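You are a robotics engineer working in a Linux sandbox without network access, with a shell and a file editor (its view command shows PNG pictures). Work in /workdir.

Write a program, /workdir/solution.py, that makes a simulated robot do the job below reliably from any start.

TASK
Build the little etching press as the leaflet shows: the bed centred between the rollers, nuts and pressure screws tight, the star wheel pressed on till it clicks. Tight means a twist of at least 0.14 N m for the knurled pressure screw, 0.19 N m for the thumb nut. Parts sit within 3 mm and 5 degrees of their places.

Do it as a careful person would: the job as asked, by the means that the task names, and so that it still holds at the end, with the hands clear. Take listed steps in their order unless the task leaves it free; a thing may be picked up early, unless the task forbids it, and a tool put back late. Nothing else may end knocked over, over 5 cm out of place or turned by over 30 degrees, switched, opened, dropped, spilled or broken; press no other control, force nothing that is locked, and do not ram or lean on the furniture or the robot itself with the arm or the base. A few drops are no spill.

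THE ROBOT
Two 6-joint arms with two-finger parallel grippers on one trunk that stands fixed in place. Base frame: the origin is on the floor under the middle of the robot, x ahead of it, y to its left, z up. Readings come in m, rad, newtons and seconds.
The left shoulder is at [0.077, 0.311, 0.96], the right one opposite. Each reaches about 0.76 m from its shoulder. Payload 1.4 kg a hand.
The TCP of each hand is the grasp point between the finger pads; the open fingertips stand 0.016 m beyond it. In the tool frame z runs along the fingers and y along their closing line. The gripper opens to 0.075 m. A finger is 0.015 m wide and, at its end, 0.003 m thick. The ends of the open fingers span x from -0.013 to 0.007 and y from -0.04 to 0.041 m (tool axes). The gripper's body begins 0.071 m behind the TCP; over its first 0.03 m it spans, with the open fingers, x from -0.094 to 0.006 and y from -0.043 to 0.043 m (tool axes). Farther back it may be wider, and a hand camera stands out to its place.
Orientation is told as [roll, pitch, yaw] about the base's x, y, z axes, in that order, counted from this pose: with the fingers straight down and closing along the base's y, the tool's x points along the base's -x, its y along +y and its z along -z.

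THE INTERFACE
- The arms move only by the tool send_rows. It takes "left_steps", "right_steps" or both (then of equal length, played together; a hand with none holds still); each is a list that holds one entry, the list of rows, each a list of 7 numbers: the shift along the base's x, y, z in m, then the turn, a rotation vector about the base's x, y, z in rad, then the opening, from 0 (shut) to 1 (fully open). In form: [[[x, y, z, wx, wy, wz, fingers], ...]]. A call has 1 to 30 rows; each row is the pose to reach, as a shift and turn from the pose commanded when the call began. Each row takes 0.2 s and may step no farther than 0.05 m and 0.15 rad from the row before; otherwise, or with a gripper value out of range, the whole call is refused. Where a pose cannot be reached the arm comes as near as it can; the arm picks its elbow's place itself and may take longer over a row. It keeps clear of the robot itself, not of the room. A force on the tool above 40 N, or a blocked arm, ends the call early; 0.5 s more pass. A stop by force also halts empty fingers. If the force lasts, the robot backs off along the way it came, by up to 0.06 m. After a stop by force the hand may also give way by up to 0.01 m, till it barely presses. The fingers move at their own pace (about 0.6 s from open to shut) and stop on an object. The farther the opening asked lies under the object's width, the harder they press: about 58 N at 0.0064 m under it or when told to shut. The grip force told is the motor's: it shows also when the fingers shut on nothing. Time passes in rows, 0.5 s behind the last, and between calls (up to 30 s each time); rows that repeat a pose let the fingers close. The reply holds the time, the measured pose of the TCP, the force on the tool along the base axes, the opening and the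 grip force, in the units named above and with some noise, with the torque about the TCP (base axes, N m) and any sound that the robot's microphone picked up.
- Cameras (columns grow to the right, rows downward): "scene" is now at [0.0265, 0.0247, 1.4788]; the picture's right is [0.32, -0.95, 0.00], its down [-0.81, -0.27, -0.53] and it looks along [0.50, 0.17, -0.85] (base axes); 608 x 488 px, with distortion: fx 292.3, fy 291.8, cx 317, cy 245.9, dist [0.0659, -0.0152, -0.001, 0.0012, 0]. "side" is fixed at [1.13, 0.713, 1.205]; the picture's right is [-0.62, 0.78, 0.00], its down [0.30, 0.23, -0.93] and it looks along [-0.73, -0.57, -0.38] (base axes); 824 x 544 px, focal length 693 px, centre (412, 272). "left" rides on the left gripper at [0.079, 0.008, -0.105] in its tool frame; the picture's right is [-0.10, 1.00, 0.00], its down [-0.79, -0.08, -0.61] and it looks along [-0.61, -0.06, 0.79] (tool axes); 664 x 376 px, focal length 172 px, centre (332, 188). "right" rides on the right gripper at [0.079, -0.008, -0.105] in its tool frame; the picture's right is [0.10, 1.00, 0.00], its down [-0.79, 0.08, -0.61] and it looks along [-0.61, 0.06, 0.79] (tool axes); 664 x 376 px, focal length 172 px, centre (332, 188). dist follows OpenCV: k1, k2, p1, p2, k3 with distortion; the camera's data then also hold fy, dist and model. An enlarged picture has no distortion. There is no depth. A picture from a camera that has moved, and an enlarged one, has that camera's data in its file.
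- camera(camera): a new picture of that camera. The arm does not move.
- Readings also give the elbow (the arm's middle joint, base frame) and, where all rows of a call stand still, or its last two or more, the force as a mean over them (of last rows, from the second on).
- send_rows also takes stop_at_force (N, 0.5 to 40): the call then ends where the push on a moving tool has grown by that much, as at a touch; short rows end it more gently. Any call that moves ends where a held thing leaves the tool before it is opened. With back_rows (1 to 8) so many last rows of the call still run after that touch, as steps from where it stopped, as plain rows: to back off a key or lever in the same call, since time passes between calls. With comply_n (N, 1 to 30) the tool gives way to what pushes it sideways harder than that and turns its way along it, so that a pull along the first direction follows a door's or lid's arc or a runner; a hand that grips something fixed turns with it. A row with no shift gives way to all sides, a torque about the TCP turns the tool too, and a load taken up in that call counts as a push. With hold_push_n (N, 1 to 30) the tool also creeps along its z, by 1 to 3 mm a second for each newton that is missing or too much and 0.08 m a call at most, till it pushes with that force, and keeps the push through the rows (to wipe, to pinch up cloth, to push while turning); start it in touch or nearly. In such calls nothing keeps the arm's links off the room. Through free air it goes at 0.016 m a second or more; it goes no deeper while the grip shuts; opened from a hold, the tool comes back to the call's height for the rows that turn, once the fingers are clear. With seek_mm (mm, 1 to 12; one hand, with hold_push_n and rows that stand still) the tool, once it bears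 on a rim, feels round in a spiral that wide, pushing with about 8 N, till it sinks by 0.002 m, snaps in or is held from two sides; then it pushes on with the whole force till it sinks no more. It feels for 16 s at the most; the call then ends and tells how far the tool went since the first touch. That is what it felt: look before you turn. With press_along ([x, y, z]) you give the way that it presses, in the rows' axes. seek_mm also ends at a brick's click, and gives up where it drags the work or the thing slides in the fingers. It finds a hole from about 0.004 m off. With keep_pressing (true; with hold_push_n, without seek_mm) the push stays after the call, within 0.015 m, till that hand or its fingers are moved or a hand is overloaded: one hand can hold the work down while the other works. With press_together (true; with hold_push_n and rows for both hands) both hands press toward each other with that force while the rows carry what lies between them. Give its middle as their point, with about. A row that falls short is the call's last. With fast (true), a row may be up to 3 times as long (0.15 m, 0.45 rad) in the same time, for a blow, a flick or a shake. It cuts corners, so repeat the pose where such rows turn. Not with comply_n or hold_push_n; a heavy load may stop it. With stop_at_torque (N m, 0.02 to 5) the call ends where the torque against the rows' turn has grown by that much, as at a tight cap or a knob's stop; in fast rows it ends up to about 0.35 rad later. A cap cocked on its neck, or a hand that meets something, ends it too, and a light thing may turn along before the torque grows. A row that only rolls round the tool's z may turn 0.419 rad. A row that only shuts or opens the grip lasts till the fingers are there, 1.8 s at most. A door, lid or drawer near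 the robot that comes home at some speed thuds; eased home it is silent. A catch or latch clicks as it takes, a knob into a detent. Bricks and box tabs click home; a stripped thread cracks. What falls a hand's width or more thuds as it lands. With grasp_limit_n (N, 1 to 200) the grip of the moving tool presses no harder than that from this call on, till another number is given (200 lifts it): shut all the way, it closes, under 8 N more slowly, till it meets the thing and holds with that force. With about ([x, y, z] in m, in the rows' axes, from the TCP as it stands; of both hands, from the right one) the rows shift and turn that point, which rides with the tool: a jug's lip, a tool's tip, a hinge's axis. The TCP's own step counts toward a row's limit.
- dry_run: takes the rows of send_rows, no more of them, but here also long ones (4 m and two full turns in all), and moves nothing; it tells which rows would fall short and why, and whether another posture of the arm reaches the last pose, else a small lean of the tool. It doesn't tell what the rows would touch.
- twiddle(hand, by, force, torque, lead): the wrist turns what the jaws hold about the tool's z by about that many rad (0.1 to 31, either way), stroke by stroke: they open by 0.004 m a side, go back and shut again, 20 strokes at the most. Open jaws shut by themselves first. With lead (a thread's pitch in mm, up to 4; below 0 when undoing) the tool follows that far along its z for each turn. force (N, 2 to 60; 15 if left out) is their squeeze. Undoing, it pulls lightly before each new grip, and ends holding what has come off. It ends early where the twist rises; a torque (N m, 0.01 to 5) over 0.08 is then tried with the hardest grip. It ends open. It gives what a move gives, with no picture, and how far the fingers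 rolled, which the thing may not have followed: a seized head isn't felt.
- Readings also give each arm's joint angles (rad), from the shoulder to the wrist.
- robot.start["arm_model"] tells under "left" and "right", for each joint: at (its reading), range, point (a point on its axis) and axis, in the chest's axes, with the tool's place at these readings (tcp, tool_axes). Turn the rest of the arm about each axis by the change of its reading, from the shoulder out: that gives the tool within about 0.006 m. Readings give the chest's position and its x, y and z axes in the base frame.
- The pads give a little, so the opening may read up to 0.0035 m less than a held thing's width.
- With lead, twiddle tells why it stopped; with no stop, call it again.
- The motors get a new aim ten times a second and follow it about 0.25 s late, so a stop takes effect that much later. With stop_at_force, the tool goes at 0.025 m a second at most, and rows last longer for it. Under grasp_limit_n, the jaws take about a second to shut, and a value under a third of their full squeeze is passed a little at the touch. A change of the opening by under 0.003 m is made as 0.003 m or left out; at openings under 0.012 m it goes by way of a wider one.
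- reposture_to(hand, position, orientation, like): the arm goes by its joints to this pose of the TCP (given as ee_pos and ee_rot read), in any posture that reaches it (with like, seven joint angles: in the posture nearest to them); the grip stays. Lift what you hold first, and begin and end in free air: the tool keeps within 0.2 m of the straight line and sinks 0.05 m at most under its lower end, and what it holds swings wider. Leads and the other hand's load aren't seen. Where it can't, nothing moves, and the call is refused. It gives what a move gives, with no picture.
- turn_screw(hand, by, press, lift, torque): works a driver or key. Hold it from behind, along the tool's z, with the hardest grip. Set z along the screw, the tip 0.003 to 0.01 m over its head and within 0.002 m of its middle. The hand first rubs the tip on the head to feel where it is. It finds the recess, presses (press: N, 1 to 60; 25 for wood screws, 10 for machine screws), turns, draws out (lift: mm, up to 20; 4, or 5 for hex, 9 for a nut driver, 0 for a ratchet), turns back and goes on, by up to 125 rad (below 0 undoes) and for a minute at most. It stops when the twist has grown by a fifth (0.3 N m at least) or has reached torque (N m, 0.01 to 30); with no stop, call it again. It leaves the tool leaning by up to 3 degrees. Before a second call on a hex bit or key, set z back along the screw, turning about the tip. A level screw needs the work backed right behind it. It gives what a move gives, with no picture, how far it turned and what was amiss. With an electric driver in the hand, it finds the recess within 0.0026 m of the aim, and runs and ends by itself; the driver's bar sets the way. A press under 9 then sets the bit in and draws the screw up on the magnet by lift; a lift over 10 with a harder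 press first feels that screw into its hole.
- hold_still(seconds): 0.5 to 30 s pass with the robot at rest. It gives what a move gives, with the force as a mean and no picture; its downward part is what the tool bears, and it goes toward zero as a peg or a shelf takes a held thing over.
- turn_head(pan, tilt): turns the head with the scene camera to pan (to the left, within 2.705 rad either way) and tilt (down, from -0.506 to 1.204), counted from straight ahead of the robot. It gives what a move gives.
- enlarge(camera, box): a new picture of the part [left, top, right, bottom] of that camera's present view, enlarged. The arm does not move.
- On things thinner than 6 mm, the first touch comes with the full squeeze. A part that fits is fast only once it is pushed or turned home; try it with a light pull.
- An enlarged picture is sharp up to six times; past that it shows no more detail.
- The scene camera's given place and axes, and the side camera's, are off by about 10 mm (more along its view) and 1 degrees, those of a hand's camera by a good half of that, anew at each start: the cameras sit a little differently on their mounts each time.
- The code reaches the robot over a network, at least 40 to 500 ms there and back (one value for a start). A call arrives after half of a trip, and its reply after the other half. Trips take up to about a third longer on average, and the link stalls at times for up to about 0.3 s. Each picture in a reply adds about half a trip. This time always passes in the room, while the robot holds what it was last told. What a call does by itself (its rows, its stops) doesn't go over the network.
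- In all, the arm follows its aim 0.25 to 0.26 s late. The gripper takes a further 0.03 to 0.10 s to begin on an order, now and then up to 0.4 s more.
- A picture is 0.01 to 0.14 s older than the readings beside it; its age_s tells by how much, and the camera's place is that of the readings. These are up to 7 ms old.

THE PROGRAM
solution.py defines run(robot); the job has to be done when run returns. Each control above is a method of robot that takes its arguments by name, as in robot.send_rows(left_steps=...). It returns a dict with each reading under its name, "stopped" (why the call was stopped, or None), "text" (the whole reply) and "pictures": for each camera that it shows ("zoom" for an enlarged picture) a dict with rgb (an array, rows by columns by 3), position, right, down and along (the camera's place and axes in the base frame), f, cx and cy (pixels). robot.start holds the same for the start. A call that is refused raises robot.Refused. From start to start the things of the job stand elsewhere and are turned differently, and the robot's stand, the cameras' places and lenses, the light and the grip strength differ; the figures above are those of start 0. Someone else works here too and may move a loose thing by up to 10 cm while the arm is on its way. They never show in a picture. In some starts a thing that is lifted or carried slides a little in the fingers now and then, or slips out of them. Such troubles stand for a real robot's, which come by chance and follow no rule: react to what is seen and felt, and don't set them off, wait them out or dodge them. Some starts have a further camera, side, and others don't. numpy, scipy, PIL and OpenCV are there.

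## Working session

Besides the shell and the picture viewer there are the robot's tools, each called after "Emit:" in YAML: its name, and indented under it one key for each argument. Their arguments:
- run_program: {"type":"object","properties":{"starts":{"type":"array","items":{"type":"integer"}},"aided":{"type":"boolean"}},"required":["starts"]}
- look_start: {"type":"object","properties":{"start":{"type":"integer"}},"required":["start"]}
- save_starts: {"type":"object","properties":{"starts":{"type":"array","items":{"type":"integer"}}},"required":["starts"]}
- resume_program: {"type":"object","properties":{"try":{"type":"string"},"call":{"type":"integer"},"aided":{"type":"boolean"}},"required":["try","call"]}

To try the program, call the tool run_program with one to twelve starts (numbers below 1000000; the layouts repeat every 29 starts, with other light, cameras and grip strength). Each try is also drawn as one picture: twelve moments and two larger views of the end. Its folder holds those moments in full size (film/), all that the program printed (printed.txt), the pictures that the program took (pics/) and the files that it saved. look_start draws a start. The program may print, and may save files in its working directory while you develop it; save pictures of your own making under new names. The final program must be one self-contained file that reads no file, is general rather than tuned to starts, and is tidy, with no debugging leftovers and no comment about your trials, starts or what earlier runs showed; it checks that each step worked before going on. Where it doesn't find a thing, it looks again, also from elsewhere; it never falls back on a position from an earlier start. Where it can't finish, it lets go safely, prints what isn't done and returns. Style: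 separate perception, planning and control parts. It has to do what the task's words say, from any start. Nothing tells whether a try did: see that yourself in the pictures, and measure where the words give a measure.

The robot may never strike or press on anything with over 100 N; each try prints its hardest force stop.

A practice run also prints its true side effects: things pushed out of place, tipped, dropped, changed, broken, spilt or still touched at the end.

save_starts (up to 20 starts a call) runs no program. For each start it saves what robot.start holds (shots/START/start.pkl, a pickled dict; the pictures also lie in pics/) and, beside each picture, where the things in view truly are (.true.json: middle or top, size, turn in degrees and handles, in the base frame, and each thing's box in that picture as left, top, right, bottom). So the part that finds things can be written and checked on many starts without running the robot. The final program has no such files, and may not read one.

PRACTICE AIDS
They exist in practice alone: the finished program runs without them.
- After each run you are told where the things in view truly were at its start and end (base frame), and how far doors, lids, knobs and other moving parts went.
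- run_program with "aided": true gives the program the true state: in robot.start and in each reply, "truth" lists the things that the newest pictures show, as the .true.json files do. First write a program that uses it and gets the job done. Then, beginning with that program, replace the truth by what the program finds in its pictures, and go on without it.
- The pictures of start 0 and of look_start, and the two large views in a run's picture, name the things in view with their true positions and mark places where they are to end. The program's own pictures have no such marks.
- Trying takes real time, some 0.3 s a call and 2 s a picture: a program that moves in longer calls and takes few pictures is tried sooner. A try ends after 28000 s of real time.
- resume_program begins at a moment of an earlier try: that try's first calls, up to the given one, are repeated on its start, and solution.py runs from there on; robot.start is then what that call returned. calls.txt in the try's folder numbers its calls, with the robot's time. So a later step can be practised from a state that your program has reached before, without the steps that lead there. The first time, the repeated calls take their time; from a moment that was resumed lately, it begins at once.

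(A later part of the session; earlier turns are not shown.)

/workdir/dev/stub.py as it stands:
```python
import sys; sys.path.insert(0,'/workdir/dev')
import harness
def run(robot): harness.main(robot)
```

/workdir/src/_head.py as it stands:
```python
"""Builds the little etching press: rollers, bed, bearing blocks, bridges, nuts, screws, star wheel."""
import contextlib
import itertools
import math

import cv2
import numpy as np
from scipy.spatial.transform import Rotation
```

Emit:
run_program:
  starts: [166,167,168,169,170,171,172,173,174,175,176,177]

```text
start 166: the program ran to its end; ended at 2003 s after 1187 calls; force stops 0; side effects: none; picture: runs/060_start166/film.png
truly, at the start (base frame, m): press stand middle [0.548, 0.043, 0.825], turned -86.0 degrees; long drive roller middle [0.466, 0.344, 0.765], turned -6.0 degrees; short pressure roller middle [0.542, 0.335, 0.765], turned 155.0 degrees; press bed middle [0.543, 0.19, 0.751], turned -86.0 degrees; bearing block middle [0.495, -0.411, 0.754], turned -115.0 degrees; bridge middle [0.535, 0.517, 0.748], turned 135.0 degrees; bearing block middle [0.394, 0.137, 0.754], turned 37.0 degrees; bridge middle [0.728, 0.064, 0.748], turned 170.0 degrees; knurled pressure screw middle [0.696, -0.281, 0.768], turned -88.0 degrees; thumb nut middle [0.395, -0.208, 0.747], turned -52.0 degrees; thumb nut middle [0.444, -0.225, 0.747], turned -83.0 degrees; knurled pressure screw middle [0.698, -0.341, 0.768], turned -88.0 degrees; thumb nut middle [0.413, -0.354, 0.747], turned 29.0 degrees; thumb nut middle [0.483, -0.362, 0.747], turned 51.0 degrees; star wheel middle [0.642, -0.143, 0.754], turned -26.0 degrees; roller cradle middle [0.506, 0.345, 0.747], turned -106.0 degrees
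truly, at the end (base frame, m): press stand middle [0.548, 0.054, 0.825], turned -87.0 degrees; long drive roller middle [0.548, 0.043, 0.812], turned 3.0 degrees; short pressure roller middle [0.548, 0.053, 0.854], turned 3.0 degrees; press bed middle [0.547, 0.054, 0.841], turned -87.0 degrees; bearing block middle [0.545, 0.113, 0.874], turned -87.0 degrees; bridge middle [0.545, 0.113, 0.898], turned 93.0 degrees; bearing block middle [0.551, -0.005, 0.874], turned 93.0 degrees; bridge middle [0.552, -0.005, 0.898], turned 93.0 degrees; knurled pressure screw middle [0.552, -0.005, 0.914], turned -34.0 degrees; thumb nut middle [0.589, 0.115, 0.909], turned 0.0 degrees; thumb nut middle [0.595, -0.003, 0.909], turned -50.0 degrees; knurled pressure screw middle [0.545, 0.113, 0.914], turned -43.0 degrees; thumb nut middle [0.507, -0.007, 0.909], turned 48.0 degrees; thumb nut middle [0.501, 0.11, 0.909], turned 45.0 degrees; star wheel middle [0.552, -0.03, 0.812], turned -177.0 degrees; roller cradle middle [0.504, 0.346, 0.747], turned -106.0 degrees
trouble: the left arm was stopped on its way: stopped in row 5 (left hand): the held thing left the tool; the commanded pose is now the measured one
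trouble: the bed is not in the hand
the press is built

start 167: the program ran to its end; ended at 2998 s after 1307 calls; force stops 0; side effects: mp nut2 on the floor; picture: runs/060_start167/film.png
truly, at the start (base frame, m): press stand middle [0.497, 0.091, 0.825], turned -84.0 degrees; long drive roller middle [0.417, 0.406, 0.765], turned 46.0 degrees; short pressure roller middle [0.472, 0.459, 0.765], turned -154.0 degrees; press bed middle [0.472, 0.26, 0.751], turned -90.0 degrees; bearing block middle [0.651, 0.092, 0.754], turned 98.0 degrees; bridge middle [0.595, 0.368, 0.748], turned -61.0 degrees; bearing block middle [0.331, 0.161, 0.754], turned 164.0 degrees; bridge middle [0.665, 0.289, 0.748], turned -83.0 degrees; knurled pressure screw middle [0.52, -0.27, 0.768], turned -57.0 degrees; thumb nut middle [0.354, -0.186, 0.747], turned -75.0 degrees; thumb nut middle [0.343, -0.107, 0.747], turned -74.0 degrees; knurled pressure screw middle [0.553, -0.32, 0.768], turned -57.0 degrees; thumb nut middle [0.328, -0.29, 0.747], turned -108.0 degrees; thumb nut middle [0.429, -0.311, 0.747], turned -112.0 degrees; star wheel middle [0.569, -0.136, 0.754], turned -41.0 degrees; screw holder middle [0.536, -0.295, 0.75], turned -57.0 degrees
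truly, at the end (base frame, m): press stand middle [0.497, 0.091, 0.825], turned -85.0 degrees; long drive roller middle [0.498, 0.079, 0.812], turned 5.0 degrees; short pressure roller middle [0.497, 0.092, 0.854], turned 5.0 degrees; press bed middle [0.497, 0.092, 0.841], turned -85.0 degrees; bearing block middle [0.502, 0.033, 0.874], turned 95.0 degrees; bridge middle [0.491, 0.149, 0.898], turned -84.0 degrees; bearing block middle [0.491, 0.149, 0.874], turned 95.0 degrees; bridge middle [0.503, 0.031, 0.898], turned -85.0 degrees; knurled pressure screw middle [0.52, -0.27, 0.768], turned -57.0 degrees; thumb nut middle [0.546, 0.036, 0.909], turned -15.0 degrees; thumb nut middle [0.535, 0.154, 0.909], turned -14.0 degrees; knurled pressure screw middle [0.553, -0.32, 0.768], turned -57.0 degrees; thumb nut middle [-0.43, -0.05, 0.013], turned -38.0 degrees; thumb nut middle [0.459, 0.028, 0.909], turned -85.0 degrees; star wheel middle [0.569, -0.136, 0.754], turned -41.0 degrees; roller cradle middle [0.441, 0.438, 0.747], turned -55.0 degrees
trouble: the left arm was stopped on its way: stopped in row 6 (left hand): the held thing left the tool; the commanded pose is now the measured one
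trouble: the left arm was stopped on its way: stopped in row 5 (left hand): the held thing left the tool; the commanded pose is now the measured one
trouble: the left arm was stopped on its way: stopped in row 5 (left hand): the held thing left the tool; the commanded pose is now the measured one
trouble: the right arm was stopped on its way: stopped in row 7 (right hand): the held thing left the tool; the commanded pose is now the measured one
trouble: no thumb nut is in sight
trouble: no thumb nut is in sight
trouble: no thumb nut is in sight
trouble: no thumb nut is in sight
trouble: no thumb nut is in sight
trouble: no thumb nut is in sight
trouble: no thumb nut is in sight
trouble: no thumb nut is in sight
stopped: too many tries
not done: thumb nut, pressure screw, pressure screw, star wheel

start 168: the program ran to its end; ended at 1909 s after 1122 calls; force stops 0; side effects: none; picture: runs/060_start168/film.png
truly, at the start (base frame, m): press stand middle [0.52, 0.131, 0.825], turned -88.0 degrees; long drive roller middle [0.427, 0.497, 0.765], turned 10.0 degrees; short pressure roller middle [0.503, 0.508, 0.765], turned 171.0 degrees; press bed middle [0.604, 0.311, 0.751], turned -88.0 degrees; bearing block middle [0.384, 0.0, 0.754], turned -39.0 degrees; bridge middle [0.621, 0.613, 0.748], turned 41.0 degrees; bearing block middle [0.514, 0.025, 0.754], turned -96.0 degrees; bridge middle [0.611, 0.449, 0.748], turned -97.0 degrees; knurled pressure screw middle [0.605, -0.223, 0.768], turned -101.0 degrees; thumb nut middle [0.438, -0.064, 0.747], turned 168.0 degrees; thumb nut middle [0.427, -0.165, 0.747], turned -54.0 degrees; knurled pressure screw middle [0.594, -0.282, 0.768], turned -101.0 degrees; thumb nut middle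 [0.443, -0.279, 0.747], turned -123.0 degrees; thumb nut middle [0.509, -0.258, 0.747], turned -108.0 degrees; star wheel middle [0.635, -0.09, 0.754], turned -62.0 degrees; roller cradle middle [0.465, 0.508, 0.747], turned -90.0 degrees
truly, at the end (base frame, m): press stand middle [0.52, 0.132, 0.825], turned -88.0 degrees; long drive roller middle [0.52, 0.121, 0.812], turned 2.0 degrees; short pressure roller middle [0.52, 0.131, 0.854], turned 2.0 degrees; press bed middle [0.521, 0.133, 0.841], turned -88.0 degrees; bearing block middle [0.517, 0.19, 0.874], turned -88.0 degrees; bridge middle [0.522, 0.073, 0.898], turned 92.0 degrees; bearing block middle [0.522, 0.073, 0.874], turned -88.0 degrees; bridge middle [0.518, 0.191, 0.898], turned -87.0 degrees; knurled pressure screw middle [0.518, 0.191, 0.914], turned -29.0 degrees; thumb nut middle [0.561, 0.192, 0.909], turned -156.0 degrees; thumb nut middle [0.566, 0.074, 0.909], turned -22.0 degrees; knurled pressure screw middle [0.522, 0.073, 0.914], turned -44.0 degrees; thumb nut middle [0.478, 0.071, 0.909], turned -109.0 degrees; thumb nut middle [0.474, 0.189, 0.909], turned -83.0 degrees; star wheel middle [0.523, 0.048, 0.812], turned -178.0 degrees; roller cradle middle [0.465, 0.508, 0.747], turned -90.0 degrees
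trouble: the star wheel is not in the hand
the press is built

start 169: the program ran to its end; ended at 1931 s after 997 calls; force stops 0; side effects: none; picture: runs/060_start169/film.png
truly, at the start (base frame, m): press stand middle [0.429, 0.033, 0.825], turned -96.0 degrees; long drive roller middle [0.363, 0.347, 0.765], turned 31.0 degrees; short pressure roller middle [0.43, 0.386, 0.765], turned -168.0 degrees; press bed middle [0.479, 0.19, 0.751], turned -90.0 degrees; bearing block middle [0.513, -0.397, 0.754], turned -109.0 degrees; bridge middle [0.635, 0.364, 0.748], turned 92.0 degrees; bearing block middle [0.357, -0.197, 0.754], turned -180.0 degrees; bridge middle [0.668, 0.204, 0.748], turned 26.0 degrees; knurled pressure screw middle [0.611, -0.315, 0.768], turned -81.0 degrees; thumb nut middle [0.412, -0.132, 0.747], turned -76.0 degrees; thumb nut middle [0.494, -0.247, 0.747], turned -84.0 degrees; knurled pressure screw middle [0.62, -0.374, 0.768], turned -81.0 degrees; thumb nut middle [0.427, -0.194, 0.747], turned 5.0 degrees; thumb nut middle [0.365, -0.277, 0.747], turned -111.0 degrees; star wheel middle [0.621, -0.159, 0.754], turned -49.0 degrees; roller cradle middle [0.394, 0.372, 0.747], turned -69.0 degrees
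truly, at the end (base frame, m): press stand middle [0.428, 0.033, 0.825], turned -96.0 degrees; long drive roller middle [0.427, 0.023, 0.812], turned -6.0 degrees; short pressure roller middle [0.429, 0.034, 0.854], turned -6.0 degrees; press bed middle [0.429, 0.033, 0.841], turned -96.0 degrees; bearing block middle [0.435, 0.092, 0.874], turned -96.0 degrees; bridge middle [0.435, 0.091, 0.898], turned 83.0 degrees; bearing block middle [0.422, -0.025, 0.874], turned 84.0 degrees; bridge middle [0.421, -0.025, 0.898], turned 83.0 degrees; knurled pressure screw middle [0.435, 0.091, 0.914], turned -16.0 degrees; thumb nut middle [0.478, 0.087, 0.909], turned -35.0 degrees; thumb nut middle [0.391, 0.096, 0.909], turned -64.0 degrees; knurled pressure screw middle [0.421, -0.025, 0.914], turned -6.0 degrees; thumb nut middle [0.378, -0.021, 0.909], turned 12.0 degrees; thumb nut middle [0.466, -0.03, 0.909], turned -110.0 degrees; star wheel middle [0.419, -0.05, 0.812], turned 174.0 degrees; roller cradle middle [0.393, 0.372, 0.747], turned -69.0 degrees
the press is built

start 170: the program ran to its end; ended at 2037 s after 1124 calls; force stops 0; side effects: none; picture: runs/060_start170/film.png
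truly, at the start (base frame, m): press stand middle [0.568, 0.048, 0.825], turned -95.0 degrees; long drive roller middle [0.51, 0.383, 0.765], turned 40.0 degrees; short pressure roller middle [0.57, 0.432, 0.765], turned -159.0 degrees; press bed middle [0.52, 0.21, 0.751], turned -90.0 degrees; bearing block middle [0.616, -0.224, 0.754], turned 61.0 degrees; bridge middle [0.402, 0.385, 0.748], turned 159.0 degrees; bearing block middle [0.369, -0.184, 0.754], turned -3.0 degrees; bridge middle [0.7, 0.241, 0.748], turned -27.0 degrees; knurled pressure screw middle [0.701, -0.199, 0.768], turned -89.0 degrees; thumb nut middle [0.428, -0.25, 0.747], turned -178.0 degrees; thumb nut middle [0.54, -0.289, 0.747], turned -119.0 degrees; knurled pressure screw middle [0.702, -0.259, 0.768], turned -89.0 degrees; thumb nut middle [0.398, -0.324, 0.747], turned -97.0 degrees; thumb nut middle [0.539, -0.339, 0.747], turned -70.0 degrees; star wheel middle [0.501, -0.143, 0.754], turned -87.0 degrees; roller cradle middle [0.537, 0.413, 0.747], turned -60.0 degrees
truly, at the end (base frame, m): press stand middle [0.568, 0.048, 0.825], turned -95.0 degrees; long drive roller middle [0.567, 0.037, 0.812], turned -5.0 degrees; short pressure roller middle [0.568, 0.049, 0.854], turned -5.0 degrees; press bed middle [0.567, 0.049, 0.841], turned -95.0 degrees; bearing block middle [0.563, -0.011, 0.874], turned 85.0 degrees; bridge middle [0.574, 0.107, 0.898], turned 85.0 degrees; bearing block middle [0.573, 0.107, 0.874], turned 85.0 degrees; bridge middle [0.563, -0.011, 0.898], turned -95.0 degrees; knurled pressure screw middle [0.574, 0.107, 0.914], turned -62.0 degrees; thumb nut middle [0.617, 0.103, 0.909], turned -132.0 degrees; thumb nut middle [0.519, -0.007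, 0.909], turned -122.0 degrees; knurled pressure screw middle [0.563, -0.011, 0.914], turned -46.0 degrees; thumb nut middle [0.606, -0.015, 0.909], turned -64.0 degrees; thumb nut middle [0.529, 0.111, 0.909], turned -78.0 degrees; star wheel middle [0.56, -0.036, 0.812], turned 175.0 degrees; roller cradle middle [0.536, 0.413, 0.747], turned -60.0 degrees
the press is built

start 171: the program ran to its end; ended at 1960 s after 1271 calls; force stops 0; side effects: none; picture: runs/060_start171/film.png
truly, at the start (base frame, m): press stand middle [0.59, 0.076, 0.825], turned -93.0 degrees; long drive roller middle [0.505, 0.418, 0.765], turned -9.0 degrees; short pressure roller middle [0.581, 0.403, 0.765], turned 151.0 degrees; press bed middle [0.525, 0.254, 0.751], turned -96.0 degrees; bearing block middle [0.435, 0.144, 0.754], turned 117.0 degrees; bridge middle [0.746, 0.326, 0.748], turned -101.0 degrees; bearing block middle [0.541, -0.299, 0.754], turned 111.0 degrees; bridge middle [0.371, 0.328, 0.748], turned 176.0 degrees; knurled pressure screw middle [0.598, -0.268, 0.768], turned -87.0 degrees; thumb nut middle [0.368, -0.184, 0.747], turned -101.0 degrees; thumb nut middle [0.473, -0.089, 0.747], turned -103.0 degrees; knurled pressure screw middle [0.601, -0.328, 0.768], turned -87.0 degrees; thumb nut middle [0.385, -0.297, 0.747], turned 84.0 degrees; thumb nut middle [0.472, -0.288, 0.747], turned -68.0 degrees; star wheel middle [0.602, -0.113, 0.754], turned -41.0 degrees; roller cradle middle [0.545, 0.416, 0.747], turned -110.0 degrees
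truly, at the end (base frame, m): press stand middle [0.59, 0.076, 0.825], turned -93.0 degrees; long drive roller middle [0.589, 0.066, 0.812], turned -3.0 degrees; short pressure roller middle [0.589, 0.077, 0.854], turned -3.0 degrees; press bed middle [0.591, 0.077, 0.841], turned -92.0 degrees; bearing block middle [0.587, 0.018, 0.874], turned 87.0 degrees; bridge middle [0.587, 0.017, 0.898], turned -93.0 degrees; bearing block middle [0.593, 0.136, 0.874], turned 87.0 degrees; bridge middle [0.593, 0.135, 0.898], turned 88.0 degrees; knurled pressure screw middle [0.587, 0.017, 0.914], turned -42.0 degrees; thumb nut middle [0.636, 0.133, 0.909], turned -51.0 degrees; thumb nut middle [0.631, 0.015, 0.909], turned -87.0 degrees; knurled pressure screw middle [0.593, 0.135, 0.914], turned -62.0 degrees; thumb nut middle [0.543, 0.019, 0.909], turned 52.0 degrees; thumb nut middle [0.549, 0.137, 0.909], turned -51.0 degrees; star wheel middle [0.585, -0.008, 0.812], turned -3.0 degrees; roller cradle middle [0.545, 0.416, 0.747], turned -109.0 degrees
the press is built

start 172: the program ran to its end; ended at 2224 s after 1164 calls; force stops 0; side effects: none; picture: runs/060_start172/film.png
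truly, at the start (base frame, m): press stand middle [0.519, 0.198, 0.825], turned -96.0 degrees; long drive roller middle [0.448, 0.529, 0.765], turned -4.0 degrees; short pressure roller middle [0.524, 0.522, 0.765], turned 157.0 degrees; press bed middle [0.513, 0.372, 0.751], turned -90.0 degrees; bearing block middle [0.354, 0.258, 0.754], turned -73.0 degrees; bridge middle [0.668, 0.624, 0.748], turned 143.0 degrees; bearing block middle [0.633, 0.001, 0.754], turned -88.0 degrees; bridge middle [0.701, 0.422, 0.748], turned 69.0 degrees; knurled pressure screw middle [0.566, -0.177, 0.768], turned -118.0 degrees; thumb nut middle [0.314, 0.025, 0.747], turned -82.0 degrees; thumb nut middle [0.453, -0.137, 0.747], turned -98.0 degrees; knurled pressure screw middle [0.537, -0.23, 0.768], turned -118.0 degrees; thumb nut middle [0.386, -0.156, 0.747], turned -79.0 degrees; thumb nut middle [0.319, -0.134, 0.747], turned -106.0 degrees; star wheel middle [0.455, 0.009, 0.754], turned -57.0 degrees; roller cradle middle [0.487, 0.531, 0.747], turned -104.0 degrees
truly, at the end (base frame, m): press stand middle [0.519, 0.197, 0.825], turned -96.0 degrees; long drive roller middle [0.518, 0.187, 0.812], turned -6.0 degrees; short pressure roller middle [0.519, 0.198, 0.854], turned -6.0 degrees; press bed middle [0.519, 0.197, 0.841], turned -96.0 degrees; bearing block middle [0.513, 0.139, 0.874], turned -96.0 degrees; bridge middle [0.514, 0.138, 0.898], turned 84.0 degrees; bearing block middle [0.525, 0.256, 0.874], turned -96.0 degrees; bridge middle [0.525, 0.257, 0.898], turned 84.0 degrees; knurled pressure screw middle [0.525, 0.257, 0.914], turned -64.0 degrees; thumb nut middle [0.482, 0.261, 0.909], turned -36.0 degrees; thumb nut middle [0.469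, 0.144, 0.909], turned -57.0 degrees; knurled pressure screw middle [0.514, 0.138, 0.914], turned -85.0 degrees; thumb nut middle [0.557, 0.134, 0.909], turned -34.0 degrees; thumb nut middle [0.569, 0.251, 0.909], turned -51.0 degrees; star wheel middle [0.51, 0.114, 0.812], turned 174.0 degrees; roller cradle middle [0.487, 0.531, 0.747], turned -104.0 degrees
trouble: the bridge is not in the hand
trouble: the thumb nut is not on its thread
trouble: the thumb nut is not on its thread
trouble: the thumb nut is not on its thread
trouble: the thumb nut is not on its thread
trouble: the thumb nut is not where it was
trouble: the pressure screw is not in the hand
the press is built

start 173: the program ran to its end; ended at 1832 s after 1037 calls; force stops 0; side effects: none; picture: runs/060_start173/film.png
truly, at the start (base frame, m): press stand middle [0.43, 0.147, 0.825], turned 94.0 degrees; long drive roller middle [0.414, 0.457, 0.765], turned 4.0 degrees; short pressure roller middle [0.491, 0.46, 0.765], turned 165.0 degrees; press bed middle [0.518, 0.3, 0.751], turned -94.0 degrees; bearing block middle [0.432, -0.001, 0.754], turned -37.0 degrees; bridge middle [0.667, 0.257, 0.748], turned 172.0 degrees; bearing block middle [0.53, -0.301, 0.754], turned -163.0 degrees; bridge middle [0.62, 0.46, 0.748], turned -28.0 degrees; knurled pressure screw middle [0.65, -0.188, 0.768], turned -57.0 degrees; thumb nut middle [0.43, -0.097, 0.747], turned 23.0 degrees; thumb nut middle [0.472, -0.179, 0.747], turned -84.0 degrees; knurled pressure screw middle [0.683, -0.238, 0.768], turned -57.0 degrees; thumb nut middle [0.389, -0.245, 0.747], turned -91.0 degrees; thumb nut middle [0.346, -0.114, 0.747], turned -108.0 degrees; star wheel middle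 [0.577, -0.049, 0.754], turned -31.0 degrees; roller cradle middle [0.453, 0.465, 0.747], turned -96.0 degrees
truly, at the end (base frame, m): press stand middle [0.43, 0.147, 0.825], turned 94.0 degrees; long drive roller middle [0.431, 0.137, 0.812], turned 4.0 degrees; short pressure roller middle [0.43, 0.148, 0.854], turned 5.0 degrees; press bed middle [0.429, 0.148, 0.841], turned -86.0 degrees; bearing block middle [0.426, 0.206, 0.874], turned -86.0 degrees; bridge middle [0.435, 0.087, 0.898], turned 94.0 degrees; bearing block middle [0.435, 0.089, 0.874], turned -86.0 degrees; bridge middle [0.426, 0.206, 0.898], turned -86.0 degrees; knurled pressure screw middle [0.426, 0.206, 0.914], turned -2.0 degrees; thumb nut middle [0.479, 0.092, 0.909], turned 64.0 degrees; thumb nut middle [0.382, 0.202, 0.909], turned -33.0 degrees; knurled pressure screw middle [0.435, 0.087, 0.914], turned 5.0 degrees; thumb nut middle [0.391, 0.085, 0.909], turned -85.0 degrees; thumb nut middle [0.469, 0.209, 0.909], turned -26.0 degrees; star wheel middle [0.436, 0.063, 0.812], turned -177.0 degrees; roller cradle middle [0.453, 0.465, 0.747], turned -96.0 degrees
the press is built

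start 174: the program ran to its end; ended at 1701 s after 1031 calls; force stops 0; side effects: none; picture: runs/060_start174/film.png
truly, at the start (base frame, m): press stand middle [0.424, 0.134, 0.825], turned 95.0 degrees; long drive roller middle [0.345, 0.425, 0.765], turned 6.0 degrees; short pressure roller middle [0.422, 0.432, 0.765], turned 167.0 degrees; press bed middle [0.495, 0.295, 0.751], turned -90.0 degrees; bearing block middle [0.317, -0.131, 0.754], turned -45.0 degrees; bridge middle [0.649, 0.407, 0.748], turned -15.0 degrees; bearing block middle [0.497, -0.239, 0.754], turned -16.0 degrees; bridge middle [0.523, 0.562, 0.748], turned 83.0 degrees; knurled pressure screw middle [0.611, -0.203, 0.768], turned -98.0 degrees; thumb nut middle [0.389, -0.128, 0.747], turned -110.0 degrees; thumb nut middle [0.37, -0.072, 0.747], turned -68.0 degrees; knurled pressure screw middle [0.603, -0.263, 0.768], turned -98.0 degrees; thumb nut middle [0.426, -0.184, 0.747], turned -81.0 degrees; thumb nut middle [0.439, -0.259, 0.747], turned -118.0 degrees; star wheel middle [0.511, -0.046, 0.754], turned -39.0 degrees; screw holder middle [0.607, -0.233, 0.75], turned -98.0 degrees
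truly, at the end (base frame, m): press stand middle [0.424, 0.134, 0.825], turned 95.0 degrees; long drive roller middle [0.425, 0.123, 0.812], turned 5.0 degrees; short pressure roller middle [0.424, 0.135, 0.854], turned -175.0 degrees; press bed middle [0.424, 0.135, 0.841], turned -85.0 degrees; bearing block middle [0.419, 0.193, 0.874], turned -85.0 degrees; bridge middle [0.429, 0.074, 0.898], turned -85.0 degrees; bearing block middle [0.429, 0.075, 0.874], turned -85.0 degrees; bridge middle [0.419, 0.192, 0.898], turned 96.0 degrees; knurled pressure screw middle [0.419, 0.192, 0.914], turned -30.0 degrees; thumb nut middle [0.473, 0.079, 0.909], turned -53.0 degrees; thumb nut middle [0.462, 0.196, 0.909], turned -45.0 degrees; knurled pressure screw middle [0.429, 0.074, 0.914], turned -32.0 degrees; thumb nut middle [0.385, 0.071, 0.909], turned -71.0 degrees; thumb nut middle [0.375, 0.189, 0.909], turned -128.0 degrees; star wheel middle [0.43, 0.05, 0.812], turned -176.0 degrees; roller cradle middle [0.383, 0.435, 0.747], turned -94.0 degrees
trouble: the bridge is not where it was
the press is built

start 175: the program ran to its end; ended at 1949 s after 1219 calls; force stops 0; side effects: none; picture: runs/060_start175/film.png
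truly, at the start (base frame, m): press stand middle [0.525, 0.059, 0.825], turned -91.0 degrees; long drive roller middle [0.382, 0.363, 0.765], turned -11.0 degrees; short pressure roller middle [0.457, 0.347, 0.765], turned 150.0 degrees; press bed middle [0.486, 0.197, 0.751], turned -90.0 degrees; bearing block middle [0.328, -0.046, 0.754], turned 11.0 degrees; bridge middle [0.586, 0.511, 0.748], turned 154.0 degrees; bearing block middle [0.329, -0.405, 0.754], turned 56.0 degrees; bridge middle [0.615, 0.369, 0.748], turned -118.0 degrees; knurled pressure screw middle [0.578, -0.316, 0.768], turned -75.0 degrees; thumb nut middle [0.453, -0.193, 0.747], turned -99.0 degrees; thumb nut middle [0.355, -0.234, 0.747], turned -109.0 degrees; knurled pressure screw middle [0.593, -0.374, 0.768], turned -75.0 degrees; thumb nut middle [0.449, -0.27, 0.747], turned -60.0 degrees; thumb nut middle [0.517, -0.387, 0.747], turned 121.0 degrees; star wheel middle [0.57, -0.184, 0.754], turned -63.0 degrees; roller cradle middle [0.422, 0.361, 0.747], turned -111.0 degrees
truly, at the end (base frame, m): press stand middle [0.525, 0.059, 0.825], turned -91.0 degrees; long drive roller middle [0.525, 0.049, 0.812], turned -1.0 degrees; short pressure roller middle [0.525, 0.059, 0.854], turned -1.0 degrees; press bed middle [0.526, 0.06, 0.841], turned -91.0 degrees; bearing block middle [0.525, 0.118, 0.874], turned -91.0 degrees; bridge middle [0.524, -0.001, 0.898], turned 89.0 degrees; bearing block middle [0.524, 0.0, 0.874], turned 89.0 degrees; bridge middle [0.526, 0.118, 0.898], turned -90.0 degrees; knurled pressure screw middle [0.526, 0.118, 0.914], turned -21.0 degrees; thumb nut middle [0.57, 0.117, 0.909], turned -37.0 degrees; thumb nut middle [0.482,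 0.119, 0.909], turned -108.0 degrees; knurled pressure screw middle [0.524, -0.001, 0.914], turned -18.0 degrees; thumb nut middle [0.568, -0.001, 0.909], turned -27.0 degrees; thumb nut middle [0.48, 0.001, 0.909], turned 128.0 degrees; star wheel middle [0.524, -0.025, 0.812], turned 179.0 degrees; roller cradle middle [0.421, 0.361, 0.747], turned -111.0 degrees
trouble: the left arm was stopped on its way: stopped in row 5 (left hand): the held thing left the tool; the commanded pose is now the measured one
trouble: the bridge is not in the hand
trouble: the left arm was stopped on its way: stopped in row 12 (left hand): the held thing left the tool; the commanded pose is now the measured one
the press is built

start 176: the program ran to its end; ended at 1804 s after 1127 calls; force stops 0; side effects: none; picture: runs/060_start176/film.png
truly, at the start (base frame, m): press stand middle [0.508, 0.079, 0.825], turned -81.0 degrees; long drive roller middle [0.481, 0.413, 0.765], turned 29.0 degrees; short pressure roller middle [0.549, 0.449, 0.765], turned -171.0 degrees; press bed middle [0.466, 0.244, 0.751], turned -95.0 degrees; bearing block middle [0.311, 0.165, 0.754], turned -104.0 degrees; bridge middle [0.629, 0.345, 0.748], turned -7.0 degrees; bearing block middle [0.339, 0.013, 0.754], turned 121.0 degrees; bridge middle [0.664, 0.225, 0.748], turned 45.0 degrees; knurled pressure screw middle [0.674, -0.113, 0.768], turned -128.0 degrees; thumb nut middle [0.381, -0.197, 0.747], turned 84.0 degrees; thumb nut middle [0.362, -0.082, 0.747], turned -114.0 degrees; knurled pressure screw middle [0.636, -0.16, 0.768], turned -128.0 degrees; thumb nut middle [0.327, -0.312, 0.747], turned -91.0 degrees; thumb nut middle [0.479, -0.323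, 0.747], turned -57.0 degrees; star wheel middle [0.479, -0.101, 0.754], turned -174.0 degrees; roller cradle middle [0.513, 0.437, 0.747], turned -72.0 degrees
truly, at the end (base frame, m): press stand middle [0.508, 0.079, 0.825], turned -81.0 degrees; long drive roller middle [0.509, 0.068, 0.812], turned 9.0 degrees; short pressure roller middle [0.508, 0.08, 0.854], turned -171.0 degrees; press bed middle [0.508, 0.079, 0.841], turned -81.0 degrees; bearing block middle [0.517, 0.021, 0.874], turned -81.0 degrees; bridge middle [0.517, 0.021, 0.898], turned -80.0 degrees; bearing block middle [0.498, 0.137, 0.874], turned 98.0 degrees; bridge middle [0.499, 0.137, 0.898], turned 99.0 degrees; knurled pressure screw middle [0.499, 0.137, 0.914], turned -91.0 degrees; thumb nut middle [0.56, 0.027, 0.909], turned 148.0 degrees; thumb nut middle [0.542, 0.144, 0.909], turned -47.0 degrees; knurled pressure screw middle [0.517, 0.021, 0.914], turned -86.0 degrees; thumb nut middle [0.473, 0.014, 0.909], turned -132.0 degrees; thumb nut middle [0.455, 0.13, 0.909], turned -22.0 degrees; star wheel middle [0.52, -0.004, 0.812], turned -171.0 degrees; roller cradle middle [0.512, 0.437, 0.747], turned -71.0 degrees
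trouble: the left arm was stopped on its way: stopped in row 7 (left hand): the held thing left the tool; the commanded pose is now the measured one
the press is built

start 177: the program ran to its end; ended at 2547 s after 1389 calls; force stops 0; side effects: none; picture: runs/060_start177/film.png
truly, at the start (base frame, m): press stand middle [0.565, 0.089, 0.825], turned 79.0 degrees; long drive roller middle [0.343, 0.442, 0.765], turned -6.0 degrees; short pressure roller middle [0.42, 0.433, 0.765], turned 155.0 degrees; press bed middle [0.48, 0.281, 0.751], turned -99.0 degrees; bearing block middle [0.371, 0.142, 0.754], turned -155.0 degrees; bridge middle [0.541, 0.412, 0.748], turned 116.0 degrees; bearing block middle [0.684, -0.164, 0.754], turned 66.0 degrees; bridge middle [0.69, 0.28, 0.748], turned -136.0 degrees; knurled pressure screw middle [0.601, -0.246, 0.768], turned -58.0 degrees; thumb nut middle [0.341, -0.133, 0.747], turned -110.0 degrees; thumb nut middle [0.322, -0.19, 0.747], turned -122.0 degrees; knurled pressure screw middle [0.633, -0.297, 0.768], turned -58.0 degrees; thumb nut middle [0.35, -0.244, 0.747], turned -53.0 degrees; thumb nut middle [0.432, -0.265, 0.747], turned -86.0 degrees; star wheel middle [0.475, -0.106, 0.754], turned -78.0 degrees; roller cradle middle [0.383, 0.443, 0.747], turned -106.0 degrees
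truly, at the end (base frame, m): press stand middle [0.565, 0.089, 0.825], turned 79.0 degrees; long drive roller middle [0.564, 0.079, 0.812], turned 169.0 degrees; short pressure roller middle [0.565, 0.088, 0.854], turned -11.0 degrees; press bed middle [0.565, 0.09, 0.841], turned -101.0 degrees; bearing block middle [0.577, 0.147, 0.874], turned -100.0 degrees; bridge middle [0.576, 0.147, 0.898], turned 79.0 degrees; bearing block middle [0.555, 0.031, 0.874], turned 79.0 degrees; bridge middle [0.554, 0.031, 0.898], turned -100.0 degrees; knurled pressure screw middle [0.576, 0.147, 0.914], turned -39.0 degrees; thumb nut middle [0.62, 0.139, 0.909], turned -55.0 degrees; thumb nut middle [0.598, 0.023, 0.909], turned -69.0 degrees; knurled pressure screw middle [0.554, 0.031, 0.914], turned -9.0 degrees; thumb nut middle [0.533, 0.155, 0.909], turned 109.0 degrees; thumb nut middle [0.511, 0.039, 0.909], turned -107.0 degrees; star wheel middle [0.55, 0.006, 0.812], turned 169.0 degrees; roller cradle middle [0.383, 0.443, 0.747], turned -106.0 degrees
trouble: the bridge is not in the hand
trouble: the thumb nut is not in the hand
trouble: the thumb nut is not in the hand
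trouble: the left arm was stopped on its way: stopped in row 7 (left hand): the held thing left the tool; the commanded pose is now the measured one
trouble: the thumb nut is not in the hand
trouble: the left arm was stopped on its way: stopped in row 8 (left hand): the held thing left the tool; the commanded pose is now the measured one
the press is built
```

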